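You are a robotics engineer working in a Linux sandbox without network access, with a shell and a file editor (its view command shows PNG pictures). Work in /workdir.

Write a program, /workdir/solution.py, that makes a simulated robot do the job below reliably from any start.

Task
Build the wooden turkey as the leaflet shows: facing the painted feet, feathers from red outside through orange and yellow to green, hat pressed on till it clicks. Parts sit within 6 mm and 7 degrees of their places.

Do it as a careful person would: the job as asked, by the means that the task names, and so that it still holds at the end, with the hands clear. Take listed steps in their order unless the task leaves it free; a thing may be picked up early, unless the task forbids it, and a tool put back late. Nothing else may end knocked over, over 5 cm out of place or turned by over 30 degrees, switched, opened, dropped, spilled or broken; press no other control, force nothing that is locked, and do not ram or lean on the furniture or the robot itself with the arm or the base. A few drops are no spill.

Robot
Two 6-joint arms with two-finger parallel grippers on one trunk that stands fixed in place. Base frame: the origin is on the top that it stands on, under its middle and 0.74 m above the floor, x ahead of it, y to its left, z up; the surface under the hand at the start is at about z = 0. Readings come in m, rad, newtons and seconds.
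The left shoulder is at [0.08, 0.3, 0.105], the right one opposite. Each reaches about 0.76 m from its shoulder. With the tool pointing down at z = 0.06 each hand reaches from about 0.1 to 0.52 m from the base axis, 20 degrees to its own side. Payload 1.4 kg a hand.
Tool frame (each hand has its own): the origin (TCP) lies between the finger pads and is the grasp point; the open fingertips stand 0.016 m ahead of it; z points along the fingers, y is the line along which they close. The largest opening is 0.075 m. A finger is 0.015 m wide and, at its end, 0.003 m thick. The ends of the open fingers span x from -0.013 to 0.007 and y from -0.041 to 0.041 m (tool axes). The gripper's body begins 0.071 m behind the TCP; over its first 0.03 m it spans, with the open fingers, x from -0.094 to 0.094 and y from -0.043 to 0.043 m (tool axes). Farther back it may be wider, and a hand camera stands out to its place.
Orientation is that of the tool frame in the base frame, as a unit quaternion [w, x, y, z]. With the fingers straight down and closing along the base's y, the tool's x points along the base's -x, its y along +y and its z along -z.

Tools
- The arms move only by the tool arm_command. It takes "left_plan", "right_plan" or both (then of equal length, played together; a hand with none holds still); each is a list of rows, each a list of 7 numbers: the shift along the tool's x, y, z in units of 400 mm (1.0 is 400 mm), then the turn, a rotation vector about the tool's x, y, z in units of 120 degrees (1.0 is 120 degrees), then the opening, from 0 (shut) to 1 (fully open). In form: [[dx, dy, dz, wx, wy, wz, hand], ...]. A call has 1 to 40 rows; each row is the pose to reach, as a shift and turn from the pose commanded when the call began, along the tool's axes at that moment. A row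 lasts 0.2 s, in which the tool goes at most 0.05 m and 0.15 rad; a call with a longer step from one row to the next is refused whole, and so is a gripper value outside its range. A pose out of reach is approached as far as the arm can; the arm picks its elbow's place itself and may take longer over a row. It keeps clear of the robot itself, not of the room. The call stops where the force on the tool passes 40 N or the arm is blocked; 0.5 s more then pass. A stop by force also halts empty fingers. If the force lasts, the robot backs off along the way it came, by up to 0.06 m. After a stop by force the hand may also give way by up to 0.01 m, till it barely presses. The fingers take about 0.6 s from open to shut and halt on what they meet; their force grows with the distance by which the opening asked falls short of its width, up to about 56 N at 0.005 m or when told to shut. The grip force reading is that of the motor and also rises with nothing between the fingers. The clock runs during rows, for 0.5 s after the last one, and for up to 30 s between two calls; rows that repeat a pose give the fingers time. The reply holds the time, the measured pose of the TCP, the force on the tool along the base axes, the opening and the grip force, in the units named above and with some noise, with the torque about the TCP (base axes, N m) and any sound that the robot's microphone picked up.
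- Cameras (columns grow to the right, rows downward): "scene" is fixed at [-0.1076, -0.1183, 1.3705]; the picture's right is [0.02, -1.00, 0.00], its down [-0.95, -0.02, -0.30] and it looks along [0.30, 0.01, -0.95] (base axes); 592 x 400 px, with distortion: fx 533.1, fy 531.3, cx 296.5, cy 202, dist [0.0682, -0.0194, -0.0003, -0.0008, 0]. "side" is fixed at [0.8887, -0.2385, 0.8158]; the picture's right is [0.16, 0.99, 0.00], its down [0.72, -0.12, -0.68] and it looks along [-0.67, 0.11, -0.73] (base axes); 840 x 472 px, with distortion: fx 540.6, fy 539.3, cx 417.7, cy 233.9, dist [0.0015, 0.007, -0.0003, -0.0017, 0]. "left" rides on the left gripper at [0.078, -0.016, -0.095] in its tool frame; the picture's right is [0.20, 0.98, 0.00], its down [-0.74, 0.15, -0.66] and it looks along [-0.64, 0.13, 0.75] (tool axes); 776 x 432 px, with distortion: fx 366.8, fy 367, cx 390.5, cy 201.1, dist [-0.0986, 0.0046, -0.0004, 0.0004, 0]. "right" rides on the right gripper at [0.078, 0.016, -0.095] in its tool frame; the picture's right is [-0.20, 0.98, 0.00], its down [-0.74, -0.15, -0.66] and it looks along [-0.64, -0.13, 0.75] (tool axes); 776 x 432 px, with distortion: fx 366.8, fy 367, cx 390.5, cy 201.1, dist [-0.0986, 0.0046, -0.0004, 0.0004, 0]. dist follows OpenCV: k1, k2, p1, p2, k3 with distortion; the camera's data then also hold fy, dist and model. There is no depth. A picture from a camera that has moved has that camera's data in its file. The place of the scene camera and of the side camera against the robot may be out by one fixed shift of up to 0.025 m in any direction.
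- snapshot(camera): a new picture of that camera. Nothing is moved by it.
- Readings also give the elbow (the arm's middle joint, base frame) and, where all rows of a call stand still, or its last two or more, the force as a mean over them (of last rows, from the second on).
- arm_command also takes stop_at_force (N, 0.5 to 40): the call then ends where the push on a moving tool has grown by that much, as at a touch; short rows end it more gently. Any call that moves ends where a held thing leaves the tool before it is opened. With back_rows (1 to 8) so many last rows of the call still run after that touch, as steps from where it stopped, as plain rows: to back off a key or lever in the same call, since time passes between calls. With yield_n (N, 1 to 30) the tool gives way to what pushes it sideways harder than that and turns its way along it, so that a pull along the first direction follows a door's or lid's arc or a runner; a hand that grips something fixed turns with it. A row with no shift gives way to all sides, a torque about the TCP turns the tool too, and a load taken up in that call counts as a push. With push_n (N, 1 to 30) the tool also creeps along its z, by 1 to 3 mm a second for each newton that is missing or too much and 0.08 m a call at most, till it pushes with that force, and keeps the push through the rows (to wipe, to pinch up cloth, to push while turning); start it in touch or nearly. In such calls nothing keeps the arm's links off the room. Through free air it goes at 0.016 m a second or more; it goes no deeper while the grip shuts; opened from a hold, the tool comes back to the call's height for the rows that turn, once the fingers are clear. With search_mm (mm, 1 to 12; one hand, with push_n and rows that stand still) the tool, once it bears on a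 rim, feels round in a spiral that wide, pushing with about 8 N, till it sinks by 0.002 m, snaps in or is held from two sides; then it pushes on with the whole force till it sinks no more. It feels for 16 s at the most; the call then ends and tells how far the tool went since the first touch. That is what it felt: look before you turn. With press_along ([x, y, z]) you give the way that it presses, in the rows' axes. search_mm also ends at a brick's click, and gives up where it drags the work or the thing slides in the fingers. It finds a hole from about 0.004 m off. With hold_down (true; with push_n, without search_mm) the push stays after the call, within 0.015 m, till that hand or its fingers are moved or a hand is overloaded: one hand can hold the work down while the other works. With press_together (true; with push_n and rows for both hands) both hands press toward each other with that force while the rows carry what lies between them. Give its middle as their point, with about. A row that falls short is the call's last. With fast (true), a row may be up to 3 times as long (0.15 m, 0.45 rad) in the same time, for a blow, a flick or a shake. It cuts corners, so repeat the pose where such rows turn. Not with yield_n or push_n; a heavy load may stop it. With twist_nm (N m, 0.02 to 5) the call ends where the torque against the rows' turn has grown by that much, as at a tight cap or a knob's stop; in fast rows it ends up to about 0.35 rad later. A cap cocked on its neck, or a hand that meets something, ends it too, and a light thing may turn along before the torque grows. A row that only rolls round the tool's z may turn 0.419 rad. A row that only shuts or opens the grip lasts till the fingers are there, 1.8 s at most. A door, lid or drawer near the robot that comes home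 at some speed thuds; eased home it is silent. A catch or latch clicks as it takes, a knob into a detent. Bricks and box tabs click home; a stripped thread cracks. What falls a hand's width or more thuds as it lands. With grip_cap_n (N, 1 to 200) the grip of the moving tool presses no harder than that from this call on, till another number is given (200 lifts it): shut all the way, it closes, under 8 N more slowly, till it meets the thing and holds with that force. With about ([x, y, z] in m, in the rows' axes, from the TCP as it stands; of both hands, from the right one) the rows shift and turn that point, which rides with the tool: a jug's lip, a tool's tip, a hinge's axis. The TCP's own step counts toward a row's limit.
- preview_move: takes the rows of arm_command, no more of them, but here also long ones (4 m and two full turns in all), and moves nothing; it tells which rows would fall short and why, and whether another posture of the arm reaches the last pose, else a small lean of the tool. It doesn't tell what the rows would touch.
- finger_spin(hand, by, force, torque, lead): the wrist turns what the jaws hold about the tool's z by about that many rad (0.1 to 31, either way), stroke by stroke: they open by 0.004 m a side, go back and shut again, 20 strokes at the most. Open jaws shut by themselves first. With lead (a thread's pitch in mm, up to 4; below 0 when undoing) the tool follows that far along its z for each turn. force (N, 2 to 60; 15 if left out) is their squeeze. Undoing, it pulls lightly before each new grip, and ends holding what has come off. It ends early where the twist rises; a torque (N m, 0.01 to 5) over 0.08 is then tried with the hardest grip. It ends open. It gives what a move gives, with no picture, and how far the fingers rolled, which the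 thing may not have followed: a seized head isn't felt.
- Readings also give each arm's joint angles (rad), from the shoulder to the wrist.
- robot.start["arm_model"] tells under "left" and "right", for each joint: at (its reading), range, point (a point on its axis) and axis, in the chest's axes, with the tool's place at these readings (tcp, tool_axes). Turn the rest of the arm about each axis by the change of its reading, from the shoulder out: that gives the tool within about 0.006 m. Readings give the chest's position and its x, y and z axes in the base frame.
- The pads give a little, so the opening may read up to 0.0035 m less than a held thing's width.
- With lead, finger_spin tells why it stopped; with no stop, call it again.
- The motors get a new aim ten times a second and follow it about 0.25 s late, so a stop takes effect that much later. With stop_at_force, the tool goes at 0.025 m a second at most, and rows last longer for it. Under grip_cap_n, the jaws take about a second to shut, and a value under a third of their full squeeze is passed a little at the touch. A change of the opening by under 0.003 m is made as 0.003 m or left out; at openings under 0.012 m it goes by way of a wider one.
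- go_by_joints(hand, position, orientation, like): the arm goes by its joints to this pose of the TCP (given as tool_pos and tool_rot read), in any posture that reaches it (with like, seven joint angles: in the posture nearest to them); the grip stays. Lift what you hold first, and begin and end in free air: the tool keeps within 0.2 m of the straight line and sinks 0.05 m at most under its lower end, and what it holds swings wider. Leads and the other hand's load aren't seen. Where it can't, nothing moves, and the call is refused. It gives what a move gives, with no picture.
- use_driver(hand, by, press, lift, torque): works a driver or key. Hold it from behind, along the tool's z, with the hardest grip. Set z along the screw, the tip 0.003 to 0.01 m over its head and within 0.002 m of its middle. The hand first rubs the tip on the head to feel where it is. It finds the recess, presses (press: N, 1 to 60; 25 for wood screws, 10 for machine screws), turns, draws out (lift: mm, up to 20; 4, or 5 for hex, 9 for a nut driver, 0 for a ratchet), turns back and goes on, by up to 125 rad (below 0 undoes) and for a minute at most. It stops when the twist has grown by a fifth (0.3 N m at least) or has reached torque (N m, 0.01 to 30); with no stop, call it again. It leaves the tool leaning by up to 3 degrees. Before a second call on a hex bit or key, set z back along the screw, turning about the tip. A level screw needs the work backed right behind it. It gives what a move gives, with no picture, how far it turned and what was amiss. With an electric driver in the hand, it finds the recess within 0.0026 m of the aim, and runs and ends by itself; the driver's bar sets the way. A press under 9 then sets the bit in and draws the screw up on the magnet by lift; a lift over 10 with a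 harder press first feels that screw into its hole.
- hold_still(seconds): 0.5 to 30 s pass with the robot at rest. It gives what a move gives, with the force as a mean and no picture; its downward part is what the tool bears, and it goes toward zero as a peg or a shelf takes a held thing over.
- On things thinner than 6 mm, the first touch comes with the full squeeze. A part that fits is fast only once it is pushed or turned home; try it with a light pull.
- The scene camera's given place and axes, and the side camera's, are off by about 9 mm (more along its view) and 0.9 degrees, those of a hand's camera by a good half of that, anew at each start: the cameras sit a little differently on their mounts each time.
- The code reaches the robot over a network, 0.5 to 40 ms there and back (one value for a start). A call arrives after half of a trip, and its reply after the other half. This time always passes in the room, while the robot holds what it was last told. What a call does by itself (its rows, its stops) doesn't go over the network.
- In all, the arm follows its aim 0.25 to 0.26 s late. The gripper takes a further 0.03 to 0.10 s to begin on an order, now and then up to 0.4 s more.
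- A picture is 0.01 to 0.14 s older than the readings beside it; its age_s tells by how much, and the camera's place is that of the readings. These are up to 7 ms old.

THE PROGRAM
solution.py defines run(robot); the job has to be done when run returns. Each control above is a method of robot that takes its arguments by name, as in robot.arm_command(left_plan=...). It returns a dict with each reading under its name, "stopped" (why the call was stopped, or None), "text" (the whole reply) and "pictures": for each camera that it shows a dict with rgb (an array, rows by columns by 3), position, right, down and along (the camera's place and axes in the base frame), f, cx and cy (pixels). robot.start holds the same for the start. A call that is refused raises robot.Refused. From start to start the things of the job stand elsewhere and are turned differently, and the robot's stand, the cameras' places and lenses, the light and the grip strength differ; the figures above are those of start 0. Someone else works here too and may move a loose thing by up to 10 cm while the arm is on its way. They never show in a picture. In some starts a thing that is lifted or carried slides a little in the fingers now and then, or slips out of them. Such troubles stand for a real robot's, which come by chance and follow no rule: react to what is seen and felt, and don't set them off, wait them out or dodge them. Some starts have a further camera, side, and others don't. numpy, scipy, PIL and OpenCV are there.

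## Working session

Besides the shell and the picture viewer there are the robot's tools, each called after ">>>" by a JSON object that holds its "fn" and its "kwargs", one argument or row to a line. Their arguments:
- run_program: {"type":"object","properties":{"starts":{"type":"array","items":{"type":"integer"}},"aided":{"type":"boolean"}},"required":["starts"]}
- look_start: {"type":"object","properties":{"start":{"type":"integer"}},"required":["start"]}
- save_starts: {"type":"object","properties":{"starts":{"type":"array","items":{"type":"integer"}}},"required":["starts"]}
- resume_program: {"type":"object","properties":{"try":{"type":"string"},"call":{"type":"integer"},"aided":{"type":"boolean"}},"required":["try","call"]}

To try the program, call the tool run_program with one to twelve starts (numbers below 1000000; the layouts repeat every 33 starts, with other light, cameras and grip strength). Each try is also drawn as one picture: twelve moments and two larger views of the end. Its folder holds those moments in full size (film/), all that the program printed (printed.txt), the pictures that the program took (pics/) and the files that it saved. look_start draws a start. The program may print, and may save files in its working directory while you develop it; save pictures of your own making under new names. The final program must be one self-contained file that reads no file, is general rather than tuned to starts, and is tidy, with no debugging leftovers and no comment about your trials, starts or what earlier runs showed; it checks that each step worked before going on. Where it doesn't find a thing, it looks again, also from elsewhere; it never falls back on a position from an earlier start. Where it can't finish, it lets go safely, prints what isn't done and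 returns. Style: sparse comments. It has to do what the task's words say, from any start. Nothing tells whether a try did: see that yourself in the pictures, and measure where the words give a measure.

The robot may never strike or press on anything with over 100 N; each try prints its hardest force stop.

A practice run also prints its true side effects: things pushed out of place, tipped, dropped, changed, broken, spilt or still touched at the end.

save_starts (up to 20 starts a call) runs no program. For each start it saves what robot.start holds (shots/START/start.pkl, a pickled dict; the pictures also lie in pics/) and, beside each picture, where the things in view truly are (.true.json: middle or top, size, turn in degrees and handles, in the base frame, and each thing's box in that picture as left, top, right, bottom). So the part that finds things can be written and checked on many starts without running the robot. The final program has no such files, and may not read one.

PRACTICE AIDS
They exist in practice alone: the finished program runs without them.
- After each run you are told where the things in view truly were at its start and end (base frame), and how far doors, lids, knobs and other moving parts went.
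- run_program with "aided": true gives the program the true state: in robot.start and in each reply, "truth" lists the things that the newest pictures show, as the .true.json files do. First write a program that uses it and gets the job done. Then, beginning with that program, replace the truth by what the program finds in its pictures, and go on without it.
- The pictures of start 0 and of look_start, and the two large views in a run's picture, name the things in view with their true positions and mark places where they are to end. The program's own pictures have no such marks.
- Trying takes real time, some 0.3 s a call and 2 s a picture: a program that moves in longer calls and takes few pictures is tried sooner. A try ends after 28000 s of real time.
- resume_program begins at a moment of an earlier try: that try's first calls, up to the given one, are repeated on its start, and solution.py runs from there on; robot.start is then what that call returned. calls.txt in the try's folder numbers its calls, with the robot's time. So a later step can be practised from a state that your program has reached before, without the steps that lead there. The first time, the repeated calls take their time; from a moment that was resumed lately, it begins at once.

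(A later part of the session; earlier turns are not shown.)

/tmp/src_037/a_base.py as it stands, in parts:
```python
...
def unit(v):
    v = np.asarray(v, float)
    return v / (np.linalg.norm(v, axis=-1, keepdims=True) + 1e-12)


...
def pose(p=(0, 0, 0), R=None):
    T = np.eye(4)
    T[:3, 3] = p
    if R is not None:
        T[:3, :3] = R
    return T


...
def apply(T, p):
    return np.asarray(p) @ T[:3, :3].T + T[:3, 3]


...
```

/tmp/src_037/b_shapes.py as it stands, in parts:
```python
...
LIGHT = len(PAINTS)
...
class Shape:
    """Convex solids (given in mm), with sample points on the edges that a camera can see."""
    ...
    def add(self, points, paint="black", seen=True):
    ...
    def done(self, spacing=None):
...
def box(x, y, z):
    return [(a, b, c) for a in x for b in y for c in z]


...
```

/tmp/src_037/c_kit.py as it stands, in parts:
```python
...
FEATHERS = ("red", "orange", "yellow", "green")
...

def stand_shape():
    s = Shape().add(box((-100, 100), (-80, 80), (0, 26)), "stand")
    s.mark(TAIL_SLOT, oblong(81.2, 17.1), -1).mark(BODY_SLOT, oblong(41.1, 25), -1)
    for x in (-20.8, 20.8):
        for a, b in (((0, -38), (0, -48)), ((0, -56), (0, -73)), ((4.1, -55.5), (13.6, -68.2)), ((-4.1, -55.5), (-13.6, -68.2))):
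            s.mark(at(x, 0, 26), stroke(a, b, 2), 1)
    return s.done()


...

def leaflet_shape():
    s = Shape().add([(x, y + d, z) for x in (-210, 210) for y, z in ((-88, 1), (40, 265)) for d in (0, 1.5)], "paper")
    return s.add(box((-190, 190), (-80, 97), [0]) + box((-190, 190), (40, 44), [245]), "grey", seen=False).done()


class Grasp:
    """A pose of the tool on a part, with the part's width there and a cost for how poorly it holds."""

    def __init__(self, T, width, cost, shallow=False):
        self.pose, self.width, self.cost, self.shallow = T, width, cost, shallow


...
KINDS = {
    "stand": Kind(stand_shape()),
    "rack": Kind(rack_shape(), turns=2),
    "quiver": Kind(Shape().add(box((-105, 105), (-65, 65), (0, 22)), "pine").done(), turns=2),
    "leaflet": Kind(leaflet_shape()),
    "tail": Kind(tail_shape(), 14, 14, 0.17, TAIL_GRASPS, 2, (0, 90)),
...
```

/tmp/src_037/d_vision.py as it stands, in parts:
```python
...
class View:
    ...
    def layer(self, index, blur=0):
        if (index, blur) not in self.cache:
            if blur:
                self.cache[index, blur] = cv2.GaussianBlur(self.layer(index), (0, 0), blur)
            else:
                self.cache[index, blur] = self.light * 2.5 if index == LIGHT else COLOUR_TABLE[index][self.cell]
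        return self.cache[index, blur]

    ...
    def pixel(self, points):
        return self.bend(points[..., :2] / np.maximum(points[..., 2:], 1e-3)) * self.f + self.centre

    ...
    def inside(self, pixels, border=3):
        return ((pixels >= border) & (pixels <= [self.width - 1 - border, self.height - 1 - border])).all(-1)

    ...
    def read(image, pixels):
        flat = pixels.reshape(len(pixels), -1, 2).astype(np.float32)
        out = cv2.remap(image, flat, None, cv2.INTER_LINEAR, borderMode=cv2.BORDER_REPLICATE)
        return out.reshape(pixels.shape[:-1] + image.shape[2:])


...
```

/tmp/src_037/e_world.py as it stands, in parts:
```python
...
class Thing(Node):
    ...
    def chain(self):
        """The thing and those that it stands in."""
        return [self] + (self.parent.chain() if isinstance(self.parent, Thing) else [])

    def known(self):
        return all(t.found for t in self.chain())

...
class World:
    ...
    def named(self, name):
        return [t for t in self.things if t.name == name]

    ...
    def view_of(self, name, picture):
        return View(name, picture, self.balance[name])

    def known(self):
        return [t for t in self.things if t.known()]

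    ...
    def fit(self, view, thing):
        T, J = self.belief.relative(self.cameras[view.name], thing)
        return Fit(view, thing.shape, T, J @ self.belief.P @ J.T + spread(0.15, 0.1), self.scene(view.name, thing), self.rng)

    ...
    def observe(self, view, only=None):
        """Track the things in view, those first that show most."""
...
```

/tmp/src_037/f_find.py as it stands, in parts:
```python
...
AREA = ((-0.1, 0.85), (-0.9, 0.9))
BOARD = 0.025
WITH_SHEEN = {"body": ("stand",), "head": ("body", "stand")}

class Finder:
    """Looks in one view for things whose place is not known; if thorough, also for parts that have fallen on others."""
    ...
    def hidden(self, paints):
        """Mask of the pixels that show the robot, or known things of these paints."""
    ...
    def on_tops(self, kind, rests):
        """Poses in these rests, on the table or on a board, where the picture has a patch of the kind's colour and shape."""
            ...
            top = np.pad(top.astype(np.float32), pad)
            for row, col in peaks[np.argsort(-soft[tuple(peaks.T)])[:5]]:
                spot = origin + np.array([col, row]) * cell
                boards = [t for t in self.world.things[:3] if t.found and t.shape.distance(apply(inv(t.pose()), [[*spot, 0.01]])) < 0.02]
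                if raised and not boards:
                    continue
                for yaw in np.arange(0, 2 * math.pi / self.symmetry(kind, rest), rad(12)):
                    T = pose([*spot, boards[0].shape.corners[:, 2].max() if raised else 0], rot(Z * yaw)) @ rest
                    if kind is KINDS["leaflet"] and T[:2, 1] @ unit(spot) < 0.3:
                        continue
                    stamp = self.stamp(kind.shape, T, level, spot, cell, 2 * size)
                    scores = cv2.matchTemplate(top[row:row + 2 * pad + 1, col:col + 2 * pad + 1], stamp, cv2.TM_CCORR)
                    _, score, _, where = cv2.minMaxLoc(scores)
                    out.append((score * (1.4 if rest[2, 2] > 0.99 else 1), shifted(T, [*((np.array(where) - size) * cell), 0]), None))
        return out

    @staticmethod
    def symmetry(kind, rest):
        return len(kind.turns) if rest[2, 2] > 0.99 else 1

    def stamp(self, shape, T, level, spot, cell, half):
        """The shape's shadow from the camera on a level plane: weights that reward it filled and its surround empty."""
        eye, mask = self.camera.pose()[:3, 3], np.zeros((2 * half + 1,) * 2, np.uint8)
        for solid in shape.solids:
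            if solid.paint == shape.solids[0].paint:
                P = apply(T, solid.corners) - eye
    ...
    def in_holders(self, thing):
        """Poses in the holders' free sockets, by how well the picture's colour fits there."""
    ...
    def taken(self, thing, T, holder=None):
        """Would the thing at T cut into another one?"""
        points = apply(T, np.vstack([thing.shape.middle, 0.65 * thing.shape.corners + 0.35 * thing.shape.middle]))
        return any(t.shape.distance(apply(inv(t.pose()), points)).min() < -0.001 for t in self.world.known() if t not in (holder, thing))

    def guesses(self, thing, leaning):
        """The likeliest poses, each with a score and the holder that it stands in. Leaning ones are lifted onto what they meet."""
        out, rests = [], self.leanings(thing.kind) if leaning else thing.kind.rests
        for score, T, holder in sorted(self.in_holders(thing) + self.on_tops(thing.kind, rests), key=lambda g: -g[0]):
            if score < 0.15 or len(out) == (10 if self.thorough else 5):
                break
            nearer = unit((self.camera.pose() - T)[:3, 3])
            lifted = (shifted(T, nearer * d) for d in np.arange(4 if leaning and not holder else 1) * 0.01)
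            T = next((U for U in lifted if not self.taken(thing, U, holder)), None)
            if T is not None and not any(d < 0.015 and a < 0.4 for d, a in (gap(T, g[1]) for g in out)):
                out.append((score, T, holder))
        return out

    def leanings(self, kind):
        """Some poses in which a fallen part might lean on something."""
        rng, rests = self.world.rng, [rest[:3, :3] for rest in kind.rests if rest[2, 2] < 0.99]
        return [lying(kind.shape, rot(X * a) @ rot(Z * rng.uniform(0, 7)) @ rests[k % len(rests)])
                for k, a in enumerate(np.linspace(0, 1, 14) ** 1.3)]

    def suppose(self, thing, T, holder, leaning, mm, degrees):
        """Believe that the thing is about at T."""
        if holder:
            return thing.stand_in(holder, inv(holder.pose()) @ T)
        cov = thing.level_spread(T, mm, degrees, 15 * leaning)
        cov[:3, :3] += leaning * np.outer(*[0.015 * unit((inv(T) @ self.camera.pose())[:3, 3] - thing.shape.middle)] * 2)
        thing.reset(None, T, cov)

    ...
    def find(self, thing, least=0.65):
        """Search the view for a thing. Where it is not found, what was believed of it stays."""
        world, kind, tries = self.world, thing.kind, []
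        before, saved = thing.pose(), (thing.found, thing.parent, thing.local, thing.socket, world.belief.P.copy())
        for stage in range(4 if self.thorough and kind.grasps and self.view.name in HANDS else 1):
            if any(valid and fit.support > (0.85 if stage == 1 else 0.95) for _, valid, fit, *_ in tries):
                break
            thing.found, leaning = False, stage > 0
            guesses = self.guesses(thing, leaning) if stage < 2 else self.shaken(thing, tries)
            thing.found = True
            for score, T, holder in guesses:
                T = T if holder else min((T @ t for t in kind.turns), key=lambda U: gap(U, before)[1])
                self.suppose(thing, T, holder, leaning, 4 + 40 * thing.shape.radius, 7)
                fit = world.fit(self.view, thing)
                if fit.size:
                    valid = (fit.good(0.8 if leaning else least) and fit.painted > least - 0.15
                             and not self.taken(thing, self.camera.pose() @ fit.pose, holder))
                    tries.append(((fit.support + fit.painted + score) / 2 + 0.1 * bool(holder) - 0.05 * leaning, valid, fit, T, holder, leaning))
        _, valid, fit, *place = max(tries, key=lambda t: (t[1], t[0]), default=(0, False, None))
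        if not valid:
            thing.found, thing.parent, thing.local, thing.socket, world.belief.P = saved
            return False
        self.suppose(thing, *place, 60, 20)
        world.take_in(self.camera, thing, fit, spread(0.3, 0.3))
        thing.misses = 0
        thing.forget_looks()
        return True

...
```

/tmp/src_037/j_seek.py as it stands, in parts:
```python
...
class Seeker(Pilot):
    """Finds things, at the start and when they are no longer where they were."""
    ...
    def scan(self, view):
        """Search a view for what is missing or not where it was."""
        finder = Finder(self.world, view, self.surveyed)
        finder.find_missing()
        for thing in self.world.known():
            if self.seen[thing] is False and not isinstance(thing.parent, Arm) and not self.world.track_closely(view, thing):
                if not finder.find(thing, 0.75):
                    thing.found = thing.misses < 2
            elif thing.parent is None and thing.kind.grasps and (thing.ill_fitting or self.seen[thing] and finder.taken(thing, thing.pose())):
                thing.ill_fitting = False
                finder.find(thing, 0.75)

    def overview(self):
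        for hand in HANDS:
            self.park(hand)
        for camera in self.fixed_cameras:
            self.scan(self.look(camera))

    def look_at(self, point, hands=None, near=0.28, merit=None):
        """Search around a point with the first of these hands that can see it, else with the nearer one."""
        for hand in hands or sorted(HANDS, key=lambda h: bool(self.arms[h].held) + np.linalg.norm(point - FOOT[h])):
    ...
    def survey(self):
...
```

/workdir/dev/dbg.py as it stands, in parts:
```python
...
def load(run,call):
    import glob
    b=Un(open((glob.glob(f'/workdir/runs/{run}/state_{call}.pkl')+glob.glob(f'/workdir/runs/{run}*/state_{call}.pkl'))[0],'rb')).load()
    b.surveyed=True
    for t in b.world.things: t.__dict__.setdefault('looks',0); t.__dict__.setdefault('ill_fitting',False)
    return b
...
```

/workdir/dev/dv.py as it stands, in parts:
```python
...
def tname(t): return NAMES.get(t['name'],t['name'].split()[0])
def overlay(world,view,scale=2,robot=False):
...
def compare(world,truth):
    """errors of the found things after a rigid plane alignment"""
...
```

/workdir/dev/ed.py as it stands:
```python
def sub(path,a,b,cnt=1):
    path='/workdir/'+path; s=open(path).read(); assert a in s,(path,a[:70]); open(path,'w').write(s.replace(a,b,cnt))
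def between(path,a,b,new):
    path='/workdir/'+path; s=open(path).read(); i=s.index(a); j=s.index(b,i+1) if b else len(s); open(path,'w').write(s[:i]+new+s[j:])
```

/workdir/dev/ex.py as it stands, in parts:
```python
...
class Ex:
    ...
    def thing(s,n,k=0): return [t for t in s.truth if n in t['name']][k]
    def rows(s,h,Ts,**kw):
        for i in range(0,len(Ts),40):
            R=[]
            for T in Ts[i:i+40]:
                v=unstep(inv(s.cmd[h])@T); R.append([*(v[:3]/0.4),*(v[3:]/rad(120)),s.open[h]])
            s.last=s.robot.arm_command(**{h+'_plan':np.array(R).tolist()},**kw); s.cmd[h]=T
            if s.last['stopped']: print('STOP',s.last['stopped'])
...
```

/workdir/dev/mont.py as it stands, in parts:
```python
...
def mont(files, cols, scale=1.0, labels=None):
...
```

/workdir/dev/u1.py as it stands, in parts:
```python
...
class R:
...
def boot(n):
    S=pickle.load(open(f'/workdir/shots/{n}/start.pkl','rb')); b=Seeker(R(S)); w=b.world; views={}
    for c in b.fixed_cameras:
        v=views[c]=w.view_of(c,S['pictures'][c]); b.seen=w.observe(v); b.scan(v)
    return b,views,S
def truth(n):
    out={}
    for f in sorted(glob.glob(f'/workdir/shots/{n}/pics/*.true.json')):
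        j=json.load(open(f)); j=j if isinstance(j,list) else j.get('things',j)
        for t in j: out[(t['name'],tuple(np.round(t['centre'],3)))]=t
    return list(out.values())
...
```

```bash
cd /workdir/dev; python3 - <<'E'
from ed import *
between('src/c_kit.py','def leaflet_shape','class Grasp','''def leaflet_shape():
    s = Shape().add([(x, y + d, z) for x in (-210, 210) for y, z in ((-96, 6), (53, 265)) for d in (0, 1.5)], "paper")
    return s.add(box((-205, 205), (-90, 97), [0]) + box((-150, 150), (46, 50), [245]), "grey", seen=False).done()


''')
sub('src/c_kit.py','''

def stand_shape''','''LEAFLET_GRID = np.array([[(x, 149 * up - 96, 259 * up + 6) for x in np.linspace(-202, 202, 9)] for up in (0.13, 0.42, 0.72)]) / 1000


def stand_shape''')
sub('src/f_find.py','''                    if kind is KINDS["leaflet"] and T[:2, 1] @ unit(spot) < 0.3:
                        continue
''','')
sub('src/f_find.py','''    @staticmethod
    def symmetry''','''    def printed_faces(self):
        """Poses of the leaflet, facing the robot, where the picture shows its grid of drawings with bare paper between."""
        view, C, out = self.view, inv(self.camera.pose()), []
        light = np.where(self.hidden([]), np.nan, view.layer(LIGHT, 1.5))
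        spots = np.stack(np.meshgrid(np.arange(0.3, 0.9, 0.012), np.arange(*AREA[1], 0.012), [0]), -1).reshape(-1, 3)
        for yaw in np.radians(np.arange(-130, -49, 5)):
            P = apply(C, spots[:, None, None] + LEAFLET_GRID @ rot(Z * yaw).T)
            px = view.pixel(P)
            shade = np.where(view.inside(px) & (np.abs(P[..., :2]).max(-1) < 1.3 * P[..., 2]), view.read(light, px), np.nan)
            darker = np.minimum(shade[..., :-1:2], shade[..., 2::2]) - shade[..., 1::2]
            scores = np.nansum(np.clip(2 * darker, -1, 1), (1, 2)) / 12
            out.append((scores.max(), pose(spots[scores.argmax()], rot(Z * yaw)), None))
        return [guess for guess in out if guess[0] > 0.3]

    @staticmethod
    def symmetry''')
between('src/f_find.py','    def guesses','            if score < 0.15','''    def candidates(self, thing, leaning):
        """Parts that come in a holder are first sought there; from afar, a standing one would pass for a lying one."""
        if thing.name == "leaflet":
            return self.printed_faces()
        out, holder = self.in_holders(thing), COMES_IN.get(thing.name)
        if not holder or self.thorough and (self.view.name in HANDS or self.world.named(holder)[0].found):
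            out += self.on_tops(thing.kind, self.leanings(thing.kind) if leaning else thing.kind.rests)
        return [g for g in out if min(np.linalg.norm(g[1][:3, 3] - foot) for foot in FOOT.values()) < 0.75]

    def guesses(self, thing, leaning):
        """The likeliest poses, each with a score and the holder that it stands in. Leaning ones are lifted onto what they meet."""
        out = []
        for score, T, holder in sorted(self.candidates(thing, leaning), key=lambda g: -g[0]):
''')
sub('src/f_find.py','WITH_SHEEN =','COMES_IN = {"tail": "rack", "wing": "rack", **dict.fromkeys(FEATHERS, "quiver")}\nWITH_SHEEN =')
E
cat > u4.py <<'E'
from u1 import *
# tries of boards/leaflet in each fixed view, alone
_fit=World.fit
for n in map(int,sys.argv[2:]):
    S=pickle.load(open(f'/workdir/shots/{n}/start.pkl','rb')); T=truth(n); line=f'{n:2d}'
    for c in ('scene','side'):
        b=Seeker(R(S)); w=b.world; v=w.view_of(c,S['pictures'][c]); F=Finder(w,v,False)
        for name in sys.argv[1].split(','):
            t=w.named(name)[0]; line+=f' | {c[:2]} {name[:2]}'
            tr=[u for u in T if tname(u)==name]; rows=[]
            for score,U,h in F.guesses(t,False):
                t.found=True; F.suppose(t,U,None,False,4+40*t.shape.radius,7); f=w.fit(v,t); t.found=False
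                if f.size:
                    m=apply(w.cameras[c].pose()@f.pose,t.shape.middle)
                    rows.append((-(f.support+f.painted+score),f' {score*100:.0f}:{f.support*100:.0f}/{f.painted*100:.0f},{f.size:.0f}'+(('T' if np.linalg.norm(m-tr[0]['centre'])<0.045 else 'x') if tr else f'@{m[0]*100:.0f},{m[1]*100:.0f}')))
            line+=''.join(r for _,r in sorted(rows)[:2])
    print(line,flush=True)
E
A=$(ls ../shots | sort -n | awk 'NR%2==1' | xargs); B=$(ls ../shots | sort -n | awk 'NR%2==0' | xargs); (timeout 560 python3 u4.py leaflet $A > /tmp/u1a.txt 2>&1 &) ; timeout 560 python3 u4.py leaflet $B > /tmp/u1b.txt 2>&1; sleep 5; cat /tmp/u1a.txt /tmp/u1b.txt | sort -n | cut -c1-230
```

```text
 0 | sc le 78:99/99,154@64,-10 75:99/99,154@64,-10 | si le 54:89/85,183@65,-10 39:66/58,189@66,-10
 1 | sc le 47:98/93,167@68,-29 43:99/95,167@68,-29 | si le 57:94/94,177@69,-28 57:60/51,180@68,-32
 2 | sc le 100:100/100,161@63,-0 81:100/100,163@63,-0 | si le 61:27/0,99@46,28 46:21/7,107@78,-15
 3 | sc le 83:100/100,163@67,-17 62:100/100,190@67,-17 | si le 49:60/57,107@37,-2 46:37/26,73@37,21
 4 | sc le 98:98/96,189@63,-3 88:98/96,188@63,-3 | si le 31:49/34,100@40,-24
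 5 | sc le 58:98/97,150T 53:97/94,150T | si le 38:33/1,75x 32:13/7,153x
 6 | sc le 67:100/99,166@68,-17 67:99/99,167@68,-17 | si le 68:100/100,108@67,-16 60:100/100,107@67,-16
 8 | sc le 99:100/99,214@63,-12 96:100/99,217@63,-12 | si le 51:31/14,99@51,15 36:34/14,99@41,-9
 9 | sc le 50:99/97,142T 44:99/96,142T | si le 53:97/95,131T 85:49/46,162x
10 | sc le 75:100/100,159T 62:100/100,157T | si le 59:78/76,117T 58:77/75,114T
11 | sc le 100:98/98,190@65,-12 56:98/98,190@65,-12 | si le 73:88/87,173@66,-13 56:25/0,109@57,-34
12 | sc le 100:100/100,190@68,-11 100:100/100,189@68,-11 | si le 50:71/60,177@68,-18 53:21/13,112@36,-2
13 | sc le 82:99/99,190@63,-17 75:99/99,193@63,-17 | si le 100:99/97,162@62,-17 70:46/45,164@61,-8
14 | sc le 75:100/100,132@62,-4 65:99/99,133@62,-4 | si le 33:30/14,66@46,14 33:18/3,65@41,11
15 | sc le 75:100/99,166@69,-10 51:100/99,165@69,-10 | si le 33:76/70,88@78,1 31:21/12,152@38,-39
16 | sc le 98:99/99,164@68,2 83:99/99,164@68,2 | si le 75:100/100,128@68,0 63:100/100,127@69,1
17 | sc le 90:100/100,188@62,-4 72:65/64,141@62,-12 | si le 70:99/93,166@61,-4 49:32/6,149@49,-64
18 | sc le 100:87/85,186@66,-7 60:87/86,188@66,-7 | si le 40:44/39,96@63,-21 66:14/8,96@44,-1
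20 | sc le 44:99/98,167T 41:99/98,168T | si le 36:42/37,106x 33:40/34,109x
21 | sc le 69:99/99,129@60,-9 50:99/99,129@61,-9 | si le 60:98/94,191@62,-9 58:96/95,191@62,-9
22 | sc le 97:98/97,146@67,-9 69:99/98,145@67,-9 | si le 41:28/27,109@67,-28 62:19/1,122@39,18
23 | sc le 40:99/99,171T 38:99/99,170T | si le 45:40/31,85x 45:23/19,88x
24 | sc le 58:98/97,146T 39:97/97,147T | si le 42:94/93,124T 54:34/30,167x
25 | sc le 50:100/100,127T 50:99/99,129T | si le 36:20/11,88x 39:10/9,100x
27 | sc le 100:100/100,166@62,-33 82:100/100,165@63,-33 | si le 50:24/18,105@55,-50 47:20/15,105@56,-62
28 | sc le 33:97/96,183T 31:35/35,116x | si le 49:90/87,188T 50:76/72,187T
29 | sc le 50:100/99,138T 50:100/99,138T | si le 50:71/67,79x 50:48/33,90x
30 | sc le 100:98/98,208@65,2 51:79/78,210@64,2 | si le 43:24/24,111@81,-24 51:12/12,107@71,6
33 | sc le 75:100/99,151@63,-9 44:71/68,145@63,-10 | si le 39:16/13,87@39,-33 37:17/10,99@64,-57
34 | sc le 56:99/99,170@67,-29 50:99/99,171@67,-29 | si le 47:32/26,164@59,-10 49:21/7,107@52,-28
35 | sc le 96:100/100,190@64,-1 94:100/100,190@64,-1 | si le 34:40/21,121@45,-22 37:19/6,115@26,-20
36 | sc le 100:98/97,195@67,-15 67:97/97,196@67,-15 | si le 98:100/100,160@66,-16 61:100/100,160@66,-16
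37 | sc le 75:100/100,151@63,-8 54:93/93,149@62,-9 | si le 60:27/19,126@63,-23 68:7/1,118@36,26
38 | sc le 50:99/98,155T 49:99/98,155T | si le 75:92/91,124T 72:93/92,124T
39 | sc le 67:100/100,127@65,-18 54:100/100,146@65,-18 | si le 77:100/100,126@67,-18 63:100/100,126@67,-18
40 | sc le 100:100/100,200@65,13 69:100/100,202@65,13 | si le 58:100/100,109@64,13 58:100/100,110@65,13
41 | sc le 100:96/96,191@64,-7 60:96/96,191@64,-7 | si le 52:29/12,100@54,23 60:3/2,102@79,-35
42 | sc le 50:96/94,165T 47:97/94,165T | si le 31:44/36,106x 32:27/9,110x
43 | sc le 58:99/99,144T 41:98/98,145T | si le 50:16/14,173x 50:16/11,108x
44 | sc le 100:100/100,190@64,-11 59:100/100,190@64,-11 | si le 75:26/7,68@30,17 72:17/16,105@75,-35
45 | sc le 92:100/100,162@70,-13 44:100/100,162@70,-13 | si le 76:18/4,109@49,-31 46:28/21,109@34,-30
46 | sc le 92:96/96,203@61,-19 63:97/97,205@61,-19 | si le 100:93/80,163@61,-18 69:45/35,165@60,-10
47 | sc le 88:98/98,185@64,-6 81:99/99,184@64,-6 | si le 42:19/7,112@37,9 44:3/1,154@38,-42
48 | sc le 92:98/98,185@69,-12 77:98/98,186@69,-12 | si le 33:31/10,89@24,29 31:22/3,93@26,29
49 | sc le 94:100/100,159@67,0 90:99/99,160@67,0 | si le 49:100/100,117@68,1 42:100/100,117@68,1
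50 | sc le 75:100/100,124@63,-4 67:93/93,122@63,-3 | si le 51:28/15,78@40,14 42:33/13,95@50,16
51 | sc le 100:100/99,182@67,-7 66:100/100,182@67,-7 | si le 53:98/89,165@69,-7 48:37/20,116@41,21
52 | sc le 100:100/100,163@67,6 87:100/100,163@67,6 | si le 87:97/94,180@68,5 59:45/45,166@69,-10
53 | sc le 47:100/100,166T 42:100/100,165T | si le 38:54/33,157x 40:43/37,115x
```

```bash
cd /workdir/dev; python3 - <<'E'
from ed import *
sub('src/f_find.py','        return [guess for guess in out if guess[0] > 0.3]','        return out')
sub('src/f_find.py','''        world, kind, tries = self.world, thing.kind, []
''','''        world, kind, tries = self.world, thing.kind, []
        least = 0.85 if thing.name == "leaflet" else least
''')
E
A=$(ls ../shots | sort -n | awk 'NR%2==1' | xargs); B=$(ls ../shots | sort -n | awk 'NR%2==0' | xargs); (timeout 560 python3 u4.py rack,quiver $A > /tmp/u1a.txt 2>&1 &) ; timeout 560 python3 u4.py rack,quiver $B > /tmp/u1b.txt 2>&1; sleep 8; cat /tmp/u1a.txt /tmp/u1b.txt | sort -n | sed 's/,[0-9]*\([Tx@]\)/\1/g' | cut -c1-200
```

```text
 0 | sc ra 68:84/84T 63:85/85T | sc qu 81:88/76T 71:58/53x | si ra 83:91/82T 77:91/82T | si qu 68:70/62x 70:69/61x
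 1 | sc ra 84:86/84T 71:92/84T | sc qu 70:82/74T 75:61/57x | si ra 94:87/84T 73:79/75T | si qu 79:66/61x 70:65/65x
 2 | sc ra 40:93/92T 42:88/87T | sc qu 61:84/75T 67:74/74x | si ra 81:84/79T 69:76/72T | si qu 71:65/61x 68:64/62x
 3 | sc ra 57:87/73T 59:51/51T | sc qu 70:67/67x 72:68/51T | si ra 94:89/88T 79:63/59T | si qu 64:59/57x 63:50/49x
 4 | sc ra 67:84/84T 60:84/84T | sc qu 80:75/71T 75:57/55x | si ra 93:90/90T 70:91/90T | si qu 69:90/74T 74:49/49x
 5 | sc ra 58:82/82@28,-54 55:74/72@28,-53 | sc qu 75:87/83T 74:60/56x | si ra 83:86/85@31,-53 66:74/74@33,-51 | si qu 72:57/56x 78:46/46x
 6 | sc ra 95:95/94T 75:95/94T | sc qu 74:83/79T 79:66/63x | si ra 81:74/74T 69:56/55T | si qu 67:60/60x 68:47/44x
 8 | sc ra 56:78/76T 58:65/62T | sc qu 86:76/76x 68:77/75T | si ra 87:82/79T 74:69/66T | si qu 74:62/60x 66:56/53x
 9 | sc ra 78:96/96@22,-46 60:100/99@22,-46 | sc qu 80:100/97T 65:99/96x | si ra 37:43/36@37,6 35:40/37@38,8 | si qu 65:93/90T 46:93/91T
10 | sc ra 110:100/100@39,-57 75:100/100@39,-57 | sc qu 82:88/70T 79:73/73x | si ra 73:87/85@38,-55 62:57/56@39,-55 | si qu 75:51/45x 64:40/39x
11 | sc ra 83:98/93T 74:57/55T | sc qu 67:84/74T 74:64/60x | si ra 86:83/68T 70:45/43T | si qu 76:61/60x 66:62/58x
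12 | sc ra 80:91/86T 68:79/76T | sc qu 81:84/76T 77:64/59x | si ra 90:90/78T 74:79/73T | si qu 68:68/67x 73:67/59x
13 | sc ra 73:80/74T 70:80/73T | sc qu 83:92/74T 81:70/68x | si ra 82:86/83T 88:72/71T | si qu 75:65/64x 71:52/52x
14 | sc ra 40:93/84T 47:90/79T | sc qu 68:83/77T 64:69/65x | si ra 95:90/90T 69:75/58T | si qu 73:54/51x 73:51/50x
15 | sc ra 44:52/52x 45:48/48x | sc qu 80:94/94T 66:87/87T | si ra 86:85/83T 73:86/84T | si qu 78:79/65x 78:75/62x
16 | sc ra 35:90/83T 30:86/80T | sc qu 51:88/87T 35:81/81x | si ra 87:93/92T 72:93/92T | si qu 76:63/62x 68:62/62x
17 | sc ra 72:86/80T 74:76/68T | sc qu 73:87/84T 65:63/63x | si ra 101:99/99T 73:98/98T | si qu 84:90/81T 64:91/82T
18 | sc ra 36:47/43x 36:46/43x | sc qu 68:87/80T 48:82/79x | si ra 90:82/81T 72:84/81T | si qu 81:71/68x 68:65/64x
20 | sc ra 95:92/91@37,-56 80:92/91@37,-56 | sc qu 83:95/74T 68:65/60x | si ra 78:86/80@34,-53 65:85/78@34,-53 | si qu 58:87/79T 63:56/55x
21 | sc ra 58:96/88T 57:96/88T | sc qu 81:83/76T 93:65/59x | si ra 67:96/93T 58:77/74T | si qu 67:90/86T 81:75/69x
22 | sc ra 41:51/49x 41:43/41x | sc qu 73:70/64T 42:81/80x | si ra 66:67/49T 54:45/45T | si qu 62:78/75T 70:54/44x
23 | sc ra 94:84/83@36,-55 78:75/68@36,-55 | sc qu 70:88/87T 74:70/65x | si ra 85:92/85@37,-53 63:73/68@37,-53 | si qu 74:87/82T 68:75/71x
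24 | sc ra 76:100/100T 67:100/100T | sc qu 90:97/89@25,9 68:64/64@35,-50 | si ra 92:89/87T 72:71/68T | si qu 78:53/53@35,-54 72:54/54@35,-54
25 | sc ra 100:98/92T 82:74/68T | sc qu 83:64/61@40,-4 79:65/58@29,54 | si ra 95:83/81T 77:82/81T | si qu 79:58/56@41,-15 74:59/59@47,-6
27 | sc ra 82:91/83T 71:91/83T | sc qu 77:68/65T 79:58/56x | si ra 95:85/76T 74:54/40T | si qu 85:92/85T 64:92/85T
28 | sc ra 82:85/85@40,-53 86:61/57@42,-54 | sc qu 78:86/78T 70:60/60x | si ra 92:96/93@39,-51 66:70/64@39,-52 | si qu 64:91/87T 71:72/69x
29 | sc ra 100:94/94T 78:94/94T | sc qu 81:71/71@33,-9 71:73/72@33,-9 | si ra 37:66/65x 37:64/63x | si qu 66:86/85@27,52 50:66/65@26,53
30 | sc ra 47:88/79T 44:86/78T | sc qu 63:70/58x 55:71/59x | si ra 79:86/81T 71:86/81T | si qu 78:73/71x 72:64/60x
33 | sc ra 45:65/65T 45:58/57T | sc qu 79:85/76T 64:75/75x | si ra 90:88/85T 69:69/62T | si qu 72:67/65x 74:66/64x
34 | sc ra 80:95/86T 70:83/77T | sc qu 74:80/74T 77:58/55x | si ra 95:94/91T 70:95/92T | si qu 63:87/84T 75:66/65x
35 | sc ra 54:75/74T 58:60/56T | sc qu 62:65/62x 57:66/66x | si ra 84:81/80T 69:81/81T | si qu 75:64/58x 64:58/41x
36 | sc ra 87:90/81T 75:92/83T | sc qu 79:83/75T 80:57/55x | si ra 80:88/88T 68:87/87T | si qu 76:88/79T 71:76/75x
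37 | sc ra 80:80/80T 71:79/79T | sc qu 82:86/74T 75:62/56x | si ra 87:92/87T 70:68/64x | si qu 80:76/76x 66:66/61x
38 | sc ra 97:96/95@27,-52 76:96/94@27,-52 | sc qu 82:86/76T 69:72/60T | si ra 40:48/45@27,8 41:38/38@25,7 | si qu 75:84/79T 57:84/79T
39 | sc ra 70:94/91T 64:57/49T | sc qu 87:68/62x 76:70/66T | si ra 34:45/39x 34:44/39x | si qu 64:87/82T 45:46/38T
40 | sc ra 58:89/86T 53:85/83T | sc qu 74:87/80T 71:70/67x | si ra 68:88/87T 64:88/88T | si qu 64:80/69T 78:54/54x
41 | sc ra 63:43/41x 61:44/42x | sc qu 79:61/56x 75:57/54x | si ra 87:80/71T 76:70/62T | si qu 66:87/78T 73:51/48x
42 | sc ra 96:94/94@26,-50 73:94/94@26,-50 | sc qu 77:85/77T 63:85/76T | si ra 97:87/84@26,-48 76:87/84@26,-48 | si qu 69:61/58x 78:49/47x
43 | sc ra 95:86/85@41,-53 79:88/85@41,-53 | sc qu 71:87/78T 73:57/56x | si ra 76:90/87@38,-56 68:90/87@38,-56 | si qu 66:88/85T 79:80/80x
44 | sc ra 86:95/89T 73:94/89T | sc qu 69:84/78T 79:58/57x | si ra 80:76/61T 64:68/54T | si qu 60:53/43x 61:50/41x
45 | sc ra 81:83/81T 68:68/63T | sc qu 68:67/59x 76:62/52T | si ra 92:83/78T 74:75/74T | si qu 71:70/69x 73:56/56x
46 | sc ra 94:100/100T 81:100/100T | sc qu 87:91/81T 72:57/56x | si ra 79:86/86T 72:59/54x | si qu 69:93/91T 70:57/57x
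47 | sc ra 37:58/50x 37:50/47x | sc qu 68:77/73T 49:63/54T | si ra 83:84/84T 71:55/54T | si qu 59:88/78T 70:68/68x
48 | sc ra 43:53/53x 44:50/47x | sc qu 81:100/100T 68:90/90T | si ra 83:86/86T 69:87/86T | si qu 58:88/79T 71:58/55x
49 | sc ra 49:98/95T 46:87/84T | sc qu 52:85/84T 72:73/73x | si ra 82:85/83T 70:51/48T | si qu 62:62/57x 65:59/54x
50 | sc ra 93:88/84T 75:95/87T | sc qu 69:88/80T 73:66/60x | si ra 85:83/81T 70:85/81T | si qu 76:89/84T 65:65/63x
51 | sc ra 43:46/43x 42:43/38x | sc qu 77:77/71T 47:77/76x | si ra 84:93/86T 67:73/55T | si qu 70:58/56x 77:52/52x
52 | sc ra 78:76/75T 74:78/72T | sc qu 77:77/76T 79:60/57x | si ra 82:95/92T 69:96/92T | si qu 78:83/81T 65:69/64x
53 | sc ra 96:91/88@33,-54 79:91/88@33,-54 | sc qu 84:90/76T 83:62/57x | si ra 85:89/88@32,-55 69:76/72@33,-54 | si qu 73:75/75x 67:76/75x
```

```bash
cd /workdir/dev; python3 - <<'E'
from ed import *
sub('src/f_find.py','''        return [g for g in out if min(np.linalg''','''        if thing.name == "quiver" and not self.thorough:
            out = [g for g in out if self.plumage(g[1]) > 0.15]
        return [g for g in out if min(np.linalg''')
sub('src/f_find.py','''    def guesses(self''','''    def plumage(self, T):
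        """How much of the feathers' colours shows over a quiver at T."""
        points = np.array(list(itertools.product(np.linspace(-0.08, 0.08, 17), (-0.045, 0.045), (0.08, 0.1, 0.12))))
        px = self.view.pixel(apply(inv(self.camera.pose()) @ T, points))
        return np.max([self.view.read(self.view.layer(PAINTS.index(p)), px) for p in FEATHERS], 0).mean()

    def guesses(self''')
sub('src/j_seek.py','''        for camera in self.fixed_cameras:
            view = world.view_of(camera, self.robot.start["pictures"][camera])
            self.seen = world.observe(view)
            self.scan(view)
''','')
sub('dev/u4.py',"f' {score*100:.0f}:{f.support","f' {score*100:.0f}p{F.plumage(U)*100:.0f}:{f.support")
E
A=$(ls ../shots | sort -n | awk 'NR%2==1' | xargs); B=$(ls ../shots | sort -n | awk 'NR%2==0' | xargs); (timeout 560 python3 u4.py quiver $A > /tmp/u1a.txt 2>&1 &) ; timeout 560 python3 u4.py quiver $B > /tmp/u1b.txt 2>&1; sleep 8; cat /tmp/u1a.txt /tmp/u1b.txt | sort -n | sed 's/,[0-9]*\([Tx@]\)/\1/g' | cut -c1-200
```

```text
 0 | sc qu 81p54:87/76T 62p32:64/52T | si qu 54p56:82/74T 45p54:67/57T
 1 | sc qu 70p57:72/65T 52p39:67/59T | si qu 61p61:86/85T 46p51:87/86T
 2 | sc qu 61p53:84/75T 43p31:72/61T | si qu 47p53:55/46T 40p46:48/39T
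 3 | sc qu 72p49:68/51T 60p41:66/52T | si qu 54p53:90/81T 39p54:79/70T
 4 | sc qu 80p58:69/64T 59p28:62/54T | si qu 67p34:89/72T 63p26:90/73T
 5 | sc qu 75p49:87/83T 58p34:72/68T | si qu 54p67:86/74T 49p55:59/50T
 6 | sc qu 74p53:82/79T 53p36:72/67T | si qu 54p69:86/79T 42p41:62/61x
 8 | sc qu 68p47:78/75T 49p47:66/58T | si qu 21p68:50/39T 22p50:47/39T
 9 | sc qu 80p34:100/97T | si qu 65p50:93/90T 46p46:93/91T
10 | sc qu 82p66:88/70T 65p24:57/50T | si qu 56p57:70/67T 52p60:55/51T
11 | sc qu 67p53:84/74T 46p32:86/77T | si qu 54p50:89/78T 46p47:90/77T
12 | sc qu 81p52:83/75T 63p26:65/55T | si qu 59p60:89/82T 42p59:88/83T
13 | sc qu 83p41:92/75T 67p26:76/62T | si qu 59p51:91/89T 40p36:91/88T
14 | sc qu 68p52:87/78T 44p33:60/54T | si qu 40p65:84/74T 29p42:64/58x
15 | sc qu 80p31:94/94T | si qu 18p28:87/76T 23p30:80/76x
16 | sc qu 51p37:83/82T 35p25:64/60T | si qu
17 | sc qu 73p52:87/84T 41p35:86/84T | si qu 84p68:90/81T 64p41:91/82T
18 | sc qu 68p48:87/80T 52p22:56/49T | si qu 52p72:57/48T 52p62:55/47T
20 | sc qu 83p78:95/74T 61p21:77/61T | si qu 58p58:86/78T 44p54:65/58T
21 | sc qu 81p60:81/73T 61p30:64/54T | si qu 67p52:90/86T 40p48:91/86T
22 | sc qu 73p52:70/64T 53p44:61/55T | si qu 62p54:77/73T 49p55:55/50T
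23 | sc qu 70p53:88/88T 51p44:74/71T | si qu 74p70:87/82T 56p40:88/82T
24 | sc qu 90p46:97/89@25,9 64p15:97/90@26,9 | si qu
25 | sc qu 79p53:83/80@29,55 59p25:68/59@29,54 | si qu 60p57:86/80@27,54 47p51:64/56@30,53
27 | sc qu 60p32:73/71T 77p49:64/60T | si qu 85p57:92/85T 64p26:92/85T
28 | sc qu 78p62:88/80T 55p32:66/55T | si qu 64p61:90/87T 37p38:72/67T
29 | sc qu 60p56:87/70@30,56 57p16:86/68@30,56 | si qu 66p78:86/85@27,52 50p32:69/67@26,52
30 | sc qu 47p39:86/80T 40p31:75/66T | si qu 25p50:55/47T 17p40:29/18T
33 | sc qu 79p56:85/76T 63p31:65/53T | si qu 56p57:77/72T 50p58:59/53T
34 | sc qu 74p52:80/67T 56p37:70/54T | si qu 63p69:88/84T 50p46:63/52x
35 | sc qu 53p56:83/74T 50p47:82/73T | si qu
36 | sc qu 79p49:84/76T 64p33:83/76T | si qu 76p50:88/79T 40p16:42/40x
37 | sc qu 82p58:86/74T 61p23:49/43T | si qu 57p53:84/76T 41p51:57/47T
38 | sc qu 82p33:86/76T | si qu 75p56:83/79T 57p40:84/79T
39 | sc qu 51p27:86/83T 76p52:70/66T | si qu 64p51:87/82T 38p46:67/61x
40 | sc qu 74p57:86/80T 54p36:60/52T | si qu 64p63:79/68T 57p57:65/57T
41 | sc qu 48p45:90/87T 37p47:77/75T | si qu 66p70:85/79T 53p50:57/50T
42 | sc qu 77p41:86/77T 63p32:85/76T | si qu
43 | sc qu 71p56:86/79T 47p40:77/71T | si qu 66p50:88/85T 42p49:83/81T
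44 | sc qu 69p55:84/78T 53p17:72/61T | si qu 58p54:88/78T 47p56:76/69T
45 | sc qu 76p45:62/52T 61p27:62/51T | si qu 60p60:80/78T 42p46:52/45T
46 | sc qu 87p51:91/81T 63p24:77/68T | si qu 69p48:93/91T 45p43:93/91T
47 | sc qu 68p48:78/73T 49p36:63/54T | si qu 59p62:88/78T 40p52:67/58x
48 | sc qu 81p47:100/100T | si qu 58p73:88/79T 50p52:84/76T
49 | sc qu 52p34:85/84T 42p22:80/76T | si qu 42p38:84/76T 48p52:80/72T
50 | sc qu 69p56:88/80T 42p35:76/75T | si qu 76p71:89/84T 41p35:48/47x
51 | sc qu 77p57:77/70T 57p28:65/56T | si qu 60p64:94/87T 44p51:90/87T
52 | sc qu 77p53:77/77T 54p37:74/71T | si qu 78p54:82/81T 52p34:82/79T
53 | sc qu 84p73:90/76T 62p19:78/60T | si qu 58p64:87/80T 41p23:60/59T
```

```bash
cd /workdir/dev; python3 - <<'E'
from ed import *
sub('src/f_find.py','''for t in self.world.known() if t not in (holder, thing))''','''
                   for t in self.world.known() if t is not holder and thing not in t.chain())''')
sub('src/f_find.py','''.min() < -0.001 
''','''.min() < -0.001
''')
between('src/j_seek.py','            elif thing.parent is None and','                thing.ill_fitting = False','''            elif thing.parent is None and thing.name != "stand" and (
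                    thing.ill_fitting or thing.kind.grasps and self.seen[thing] and finder.taken(thing, thing.pose())):
''')
E
cat > u5.py <<'E'
from u1 import *
def judge(tag,b,T,t0):
    w=b.world; out,W=compare(w,T); bad=[]
    for t in w.things:
        if t.found and t not in out and any(tname(u)==t.name for u in T): bad.append(t.name+'?')
    for t,e in out.items():
        if np.linalg.norm(e[0])>9 or abs(e[1])>10 and t.name!='head' or abs(e[2])>15: bad.append(f'{t.name}{np.linalg.norm(e[0]):.0f}/{e[1]:.0f}/{e[2]:.0f}')
    print(tag,'missing',*[t.name for t in w.things if not t.found],'| BAD' if bad else '',*bad,f'{time.time()-t0:.0f}s',flush=True)
class Replay:
    Refused=KeyError
    def __init__(s,f): d=pickle.load(open(f,'rb')); s.start=d['start']; s.rec=d['rec']; del d
    def __getattr__(s,name):
        def call(**kw):
            n,nm,k,out=s.rec.pop(0); assert nm==name,(n,nm,name)
            if nm=='snapshot': out=dict(out,pictures={c:dict(p,rgb=cv2.imdecode(p['rgb'],1)) for c,p in out['pictures'].items()})
            return out
        return call
if __name__=='__main__':
  for a in sys.argv[1:]:
    t0=time.time()
    if a.isdigit():
        b,views,S=boot(int(a)); T=truth(int(a))
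    else:
        b=Seeker(Replay(f'/workdir/runs/{a}/rec.pkl')); b.look_at=lambda *a,**k:False; views={}
        _l=b.look
        def look(c): views[c]=_l(c); return views[c]
        b.look=look; b.survey(); T=truth(int(a.split('start')[1]))
    judge(a,b,T,t0); cv2.imwrite(f'/tmp/u1_{a}.jpg',mont([overlay(b.world,v,1) for v in views.values()],2))
E
A=$(ls ../shots | sort -n | awk 'NR%2==1' | xargs); B=$(ls ../shots | sort -n | awk 'NR%2==0' | xargs); (timeout 560 python3 u5.py $A > /tmp/u1a.txt 2>&1 &) ; timeout 560 python3 u5.py $B > /tmp/u1b.txt 2>&1; sleep 12; cat /tmp/u1a.txt /tmp/u1b.txt | sort -n | cut -c1-200; ls ../runs/03[3-7]*/rec.pkl | xargs -n1 dirname | xargs -n1 basename | xargs
```

```text
0 missing wing  6s
1 missing  6s
2 missing  5s
3 missing  6s
4 missing hat | BAD head13/-148/-9 7s
5 missing | BAD hat111/0/180 7s
6 missing  6s
8 missing  6s
9 missing  6s
10 missing  7s
11 missing  6s
12 missing  6s
13 missing wing | BAD hat9/0/180 6s
14 missing orange  5s
15 missing orange yellow  6s
16 missing red red orange yellow | BAD hat262/0/0 5s
17 missing head  7s
18 missing  7s
20 missing | BAD head9/-180/1 hat3/0/111 5s
21 missing wing  8s
22 missing wing  6s
23 missing hat  6s
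24 missing hat orange  5s
25 missing  5s
27 missing  5s
28 missing  6s
29 missing hat | BAD orange24/-1/3 6s
30 missing hat  7s
33 missing  5s
34 missing hat  5s
35 missing  7s
36 missing  7s
37 missing wing head  6s
38 missing  5s
39 missing  5s
40 missing  5s
41 missing hat  6s
42 missing | BAD hat4/0/111 5s
43 missing  7s
44 missing  5s
45 missing  5s
46 missing wing  5s
47 missing orange  6s
48 missing  7s
49 missing green red orange yellow  5s
50 missing  6s
51 missing  5s
52 missing  5s
53 missing | BAD hat3/0/111 orange27/2/-1 yellow26/1/-2 5s
033_start6 034_start10 034_start11 034_start12 034_start13 034_start14 034_start15 034_start16 034_start17 034_start8 034_start9 035_start18 035_start20 035_start21 035_start22 035_start23 035_start24 036_start20 037_start33 037_start34 037_start35 037_start36 037_start37 037_start38 037_start39 037_start41
```

```bash
cd /workdir/dev; L=$(ls ../runs/03[4-7]*/rec.pkl | xargs -n1 dirname | xargs -n1 basename | grep -v 036); A=$(echo "$L" | awk 'NR%2==1' | xargs); B=$(echo "$L" | awk 'NR%2==0' | xargs); (timeout 560 python3 u5.py $A > /tmp/u1a.txt 2>&1 &) ; timeout 560 python3 u5.py $B > /tmp/u1b.txt 2>&1; sleep 12; cat /tmp/u1a.txt /tmp/u1b.txt | sort -n | cut -c1-200
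```

```text
034_start10 missing  6s
034_start11 missing  8s
034_start12 missing  8s
034_start13 missing | BAD hat9/0/180 6s
034_start14 missing  6s
034_start15 missing  8s
034_start16 missing  6s
034_start17 missing  8s
034_start8 missing wing wing  6s
034_start9 missing  6s
035_start18 missing  6s
035_start20 missing | BAD head9/-180/1 6s
035_start21 missing  7s
035_start22 missing wing | BAD head11/-111/-7 6s
035_start23 missing  7s
035_start24 missing orange  6s
037_start33 missing | BAD head18/90/-15 8s
037_start34 missing  6s
037_start35 missing  8s
037_start36 missing  8s
037_start37 missing | BAD body5/63/0 9s
037_start38 missing  8s
037_start39 missing  6s
037_start41 missing  6s
```

```bash
cd /workdir; W=230 dev/L 037_start41 | grep -v "fingers [lr]" | grep -n "===\|!!!\|FOUND wing\|DROP\| > \|END" | sed -n '1,400p' | awk '/=== step 2/{p=1} p' | cut -c1-170 | head -120
```

```text
80:=== step 2 wing call 111 t=169.6 real 225
81: > confirm call 111 []
82: > confirm call 111 []
83: > confirm call 111 []
84: > confirm call 111 []
85: > pick call 111 wing [ 303.  -455.    32.2] right at [33.  0. 17.] z[ 7.  0. -7.] w6 open36 cost1.8 
92: > seat call 127 wing right at [32.5  0.1 17.5] z[ 7. -0. -7.] w6 open36 cost2.4
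93:  DROPPING wing call 129 at [ 394.8 -342.7  164.4]
95:!!! MISHAP call 135 the wing has slipped out of the fingers
96: > recover call 135 [('quiver', 5, True), ('wing', 0, False), ('green', 1, True), ('red', 1, True), ('orange', 1, True), ('yellow', 7, True), ('red', 7, True), ('orang
98:  FOUND wing in left at [816.3 249.9  14.9] z [-0.9 -0.1  0.4] in None was None
99:  FOUND wing in left at [833.7 124.9   3. ] z [0.8 0.6 0. ] in None was None
101: > overview call 137 
107:  FOUND wing in side at [ 294.6 -348.3   31.8] z [-0. -0.  1.] in rack was [818.2 247.3  14.9]
108:  FOUND wing in side at [ 423.8 -396.8   29. ] z [-1.  -0.2 -0. ] in None was [833.6 122.9   3. ]
110: > confirm call 141 ['quiver', 'green', 'red', 'orange', 'yellow', 'red', 'orange', 'yellow']
118:=== step 2 wing call 153 t=228.4 real 294
119: > confirm call 153 ['wing']
121: > confirm call 158 ['wing']
123: > confirm call 161 []
124: > confirm call 161 []
125: > pick call 161 wing [ 295.3 -347.8   32. ] right at [ 4.  0. 21.] z[  0.   0. -10.] w6 open36 cost0.2 
132: > hand_over call 177 wing to left at [48.  0. 14.] z[-10.   0.  -0.] w6 open26 cost0.0 site [381.6  -3.  330.6]
140:!!! MISHAP call 200 the wing does not sit in the fingers as it should
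141: > recover call 200 [('wing', 1, True), ('orange', 1, True)]
142: > measure_in_hand call 200 
147: > overview call 208 
150: > confirm call 212 ['orange']
155:=== step 2 wing call 226 t=308.1 real 389
156: > hand_over call 226 wing to right at [ 4.  0. 21.] z[10.  0. -3.] w6 open26 cost0.0 site [412.3 -16.4 291.6]
164: > seat call 249 wing right at [ 3.1  0.  20.5] z[10.  0. -3.] w6 open36 cost1.0
179: > let_go call 276 
181:=== step 3 wing call 281 t=377.1 real 480
182: > confirm call 281 []
183: > confirm call 281 []
184: > confirm call 281 []
185: > confirm call 281 []
186: > pick call 281 wing [ 423.8 -396.8   29. ] right at [  0.   14.3 -12. ] z[  0. -10.  -0.] w9 open39 cost2.6 
191: > hand_over call 299 wing to left at [ 4.  0. 21.] z[  0.   0. -10.] w6 open26 cost0.0 site [420.8  16.9 411.9]
200: > seat call 320 wing left at [ 4.8  0.7 24.4] z[  0.   0. -10.] w6 open36 cost0.0
231: > helper_view call 381 
316:!!! MISHAP call 569 the wing does not go in
317: > recover call 569 [('orange', 1, True)]
318: > measure_in_hand call 571 
323: > overview call 579 
326: > confirm call 583 ['orange']
331:=== step 1 body call 597 t=984.3 real 1299
332: > set_down call 599 
334:  FOUND wing in left at [283.9 350.9   3. ] z [-0.5 -0.9 -0. ] in None was None
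335: > confirm call 610 []
336: > confirm call 610 []
337: > confirm call 610 []
338: > confirm call 610 []
339: > pick call 610 body [ 363.9 -100.2   67.3] right at [ 6.7  0.  67.1] z[ -3.   0. -10.] w36 open52 cost0.3 
346: > seat call 628 body right at [ 7.2  0.  66.2] z[ -3.  -0. -10.] w36 open52 cost2.0
372: > helper_view call 679 
464:!!! MISHAP call 882 the body does not go in
465: > recover call 882 [('wing', 23, True), ('orange', 1, True)]
466: > measure_in_hand call 884 
471: > overview call 892 
474: > confirm call 896 ['orange']
478:=== step 1 body call 907 t=1595.4 real 1989
479: > seat call 907 body right at [ 9.4  0.  65.3] z[-3. -0. -9.] w36 open52 cost0.6
490: > let_go call 925 
492:=== step 2 wing call 930 t=1631.2 real 2024
493: > confirm call 930 ['wing']
495: > confirm call 937 ['wing']
497: > confirm call 940 []
498: > confirm call 940 []
499: > pick call 940 wing [284.5 350.6   3.2] left at [  0.  -15.5  -7.9] z[ 0. 10. -3.] w9 open39 cost3.0 
504: > hand_over call 960 wing to right at [ 4.  0. 21.] z[10.  0. -0.] w6 open26 cost0.0 site [337.1 122.6 221. ]
512: > seat call 983 wing right at [ 3.5  0.2 21.2] z[10.  0.  0.] w6 open36 cost1.0
538: > let_go call 1030 
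540:=== step 3 wing call 1035 t=1780.0 real 2194
541: > hunt call 1035 ['wing']
542: > overview call 1035 
562: > confirm call 1104 []
563: > confirm call 1104 []
564: > confirm call 1104 []
565: > confirm call 1104 []
566:!!! MISHAP call 1104 the wing is not found
567: > recover call 1104 [('wing', 26, False), ('orange', 1, True)]
569:  FOUND wing in left at [806.5 233.5  20.4] z [ 0.5 -0.8 -0.2] in None was None
571: > overview call 1106 
574: > confirm call 1110 ['orange']
579:=== step 3 wing call 1128 t=1975.9 real 2394
580: > hunt call 1128 ['wing']
581: > overview call 1128 
602: > confirm call 1197 []
603: > confirm call 1197 []
604: > confirm call 1197 []
605: > confirm call 1197 []
606:!!! MISHAP call 1197 the wing is not found
607: > recover call 1197 [('wing', 2, False)]
608: > overview call 1197 
611: > confirm call 1201 []
612:=== step 3 wing call 1201 t=2152.5 real 2587
613: > hunt call 1201 ['wing']
614: > overview call 1201 
634: > confirm call 1266 []
635: > confirm call 1266 []
636: > confirm call 1266 []
637: > confirm call 1266 []
638:!!! MISHAP call 1266 the wing is not found
639: > recover call 1266 [('wing', 2, False)]
640: > overview call 1266 
643: > confirm call 1270 []
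644:!!! MISHAP GIVEN UP wing
645:=== step 4 head call 1270 t=2319.7 real 2767
646: > confirm call 1270 []
647: > confirm call 1270 []
648: > confirm call 1270 []
649: > confirm call 1270 []
650: > pick call 1270 head [ 628.5 -449.3    9. ] right at [ 5.5  8.6 58.6] z[-5. -7. -5.] w42 open72 cost1.2 
657: > hand_over call 1292 head to left at [ 0.  0. 10.] z[10.  0. -0.] w16 open36 cost0.0 site [ 396.7 -105.1  277.4]
658:  DROPPING head call 1294 at [ 508.6 -236.2  277.5]
660:!!! MISHAP call 1300 the head has slipped out of the fingers
661: > recover call 1300 [('wing', 2, False)]
662: > overview call 1300 
666: > confirm call 1304 []
```

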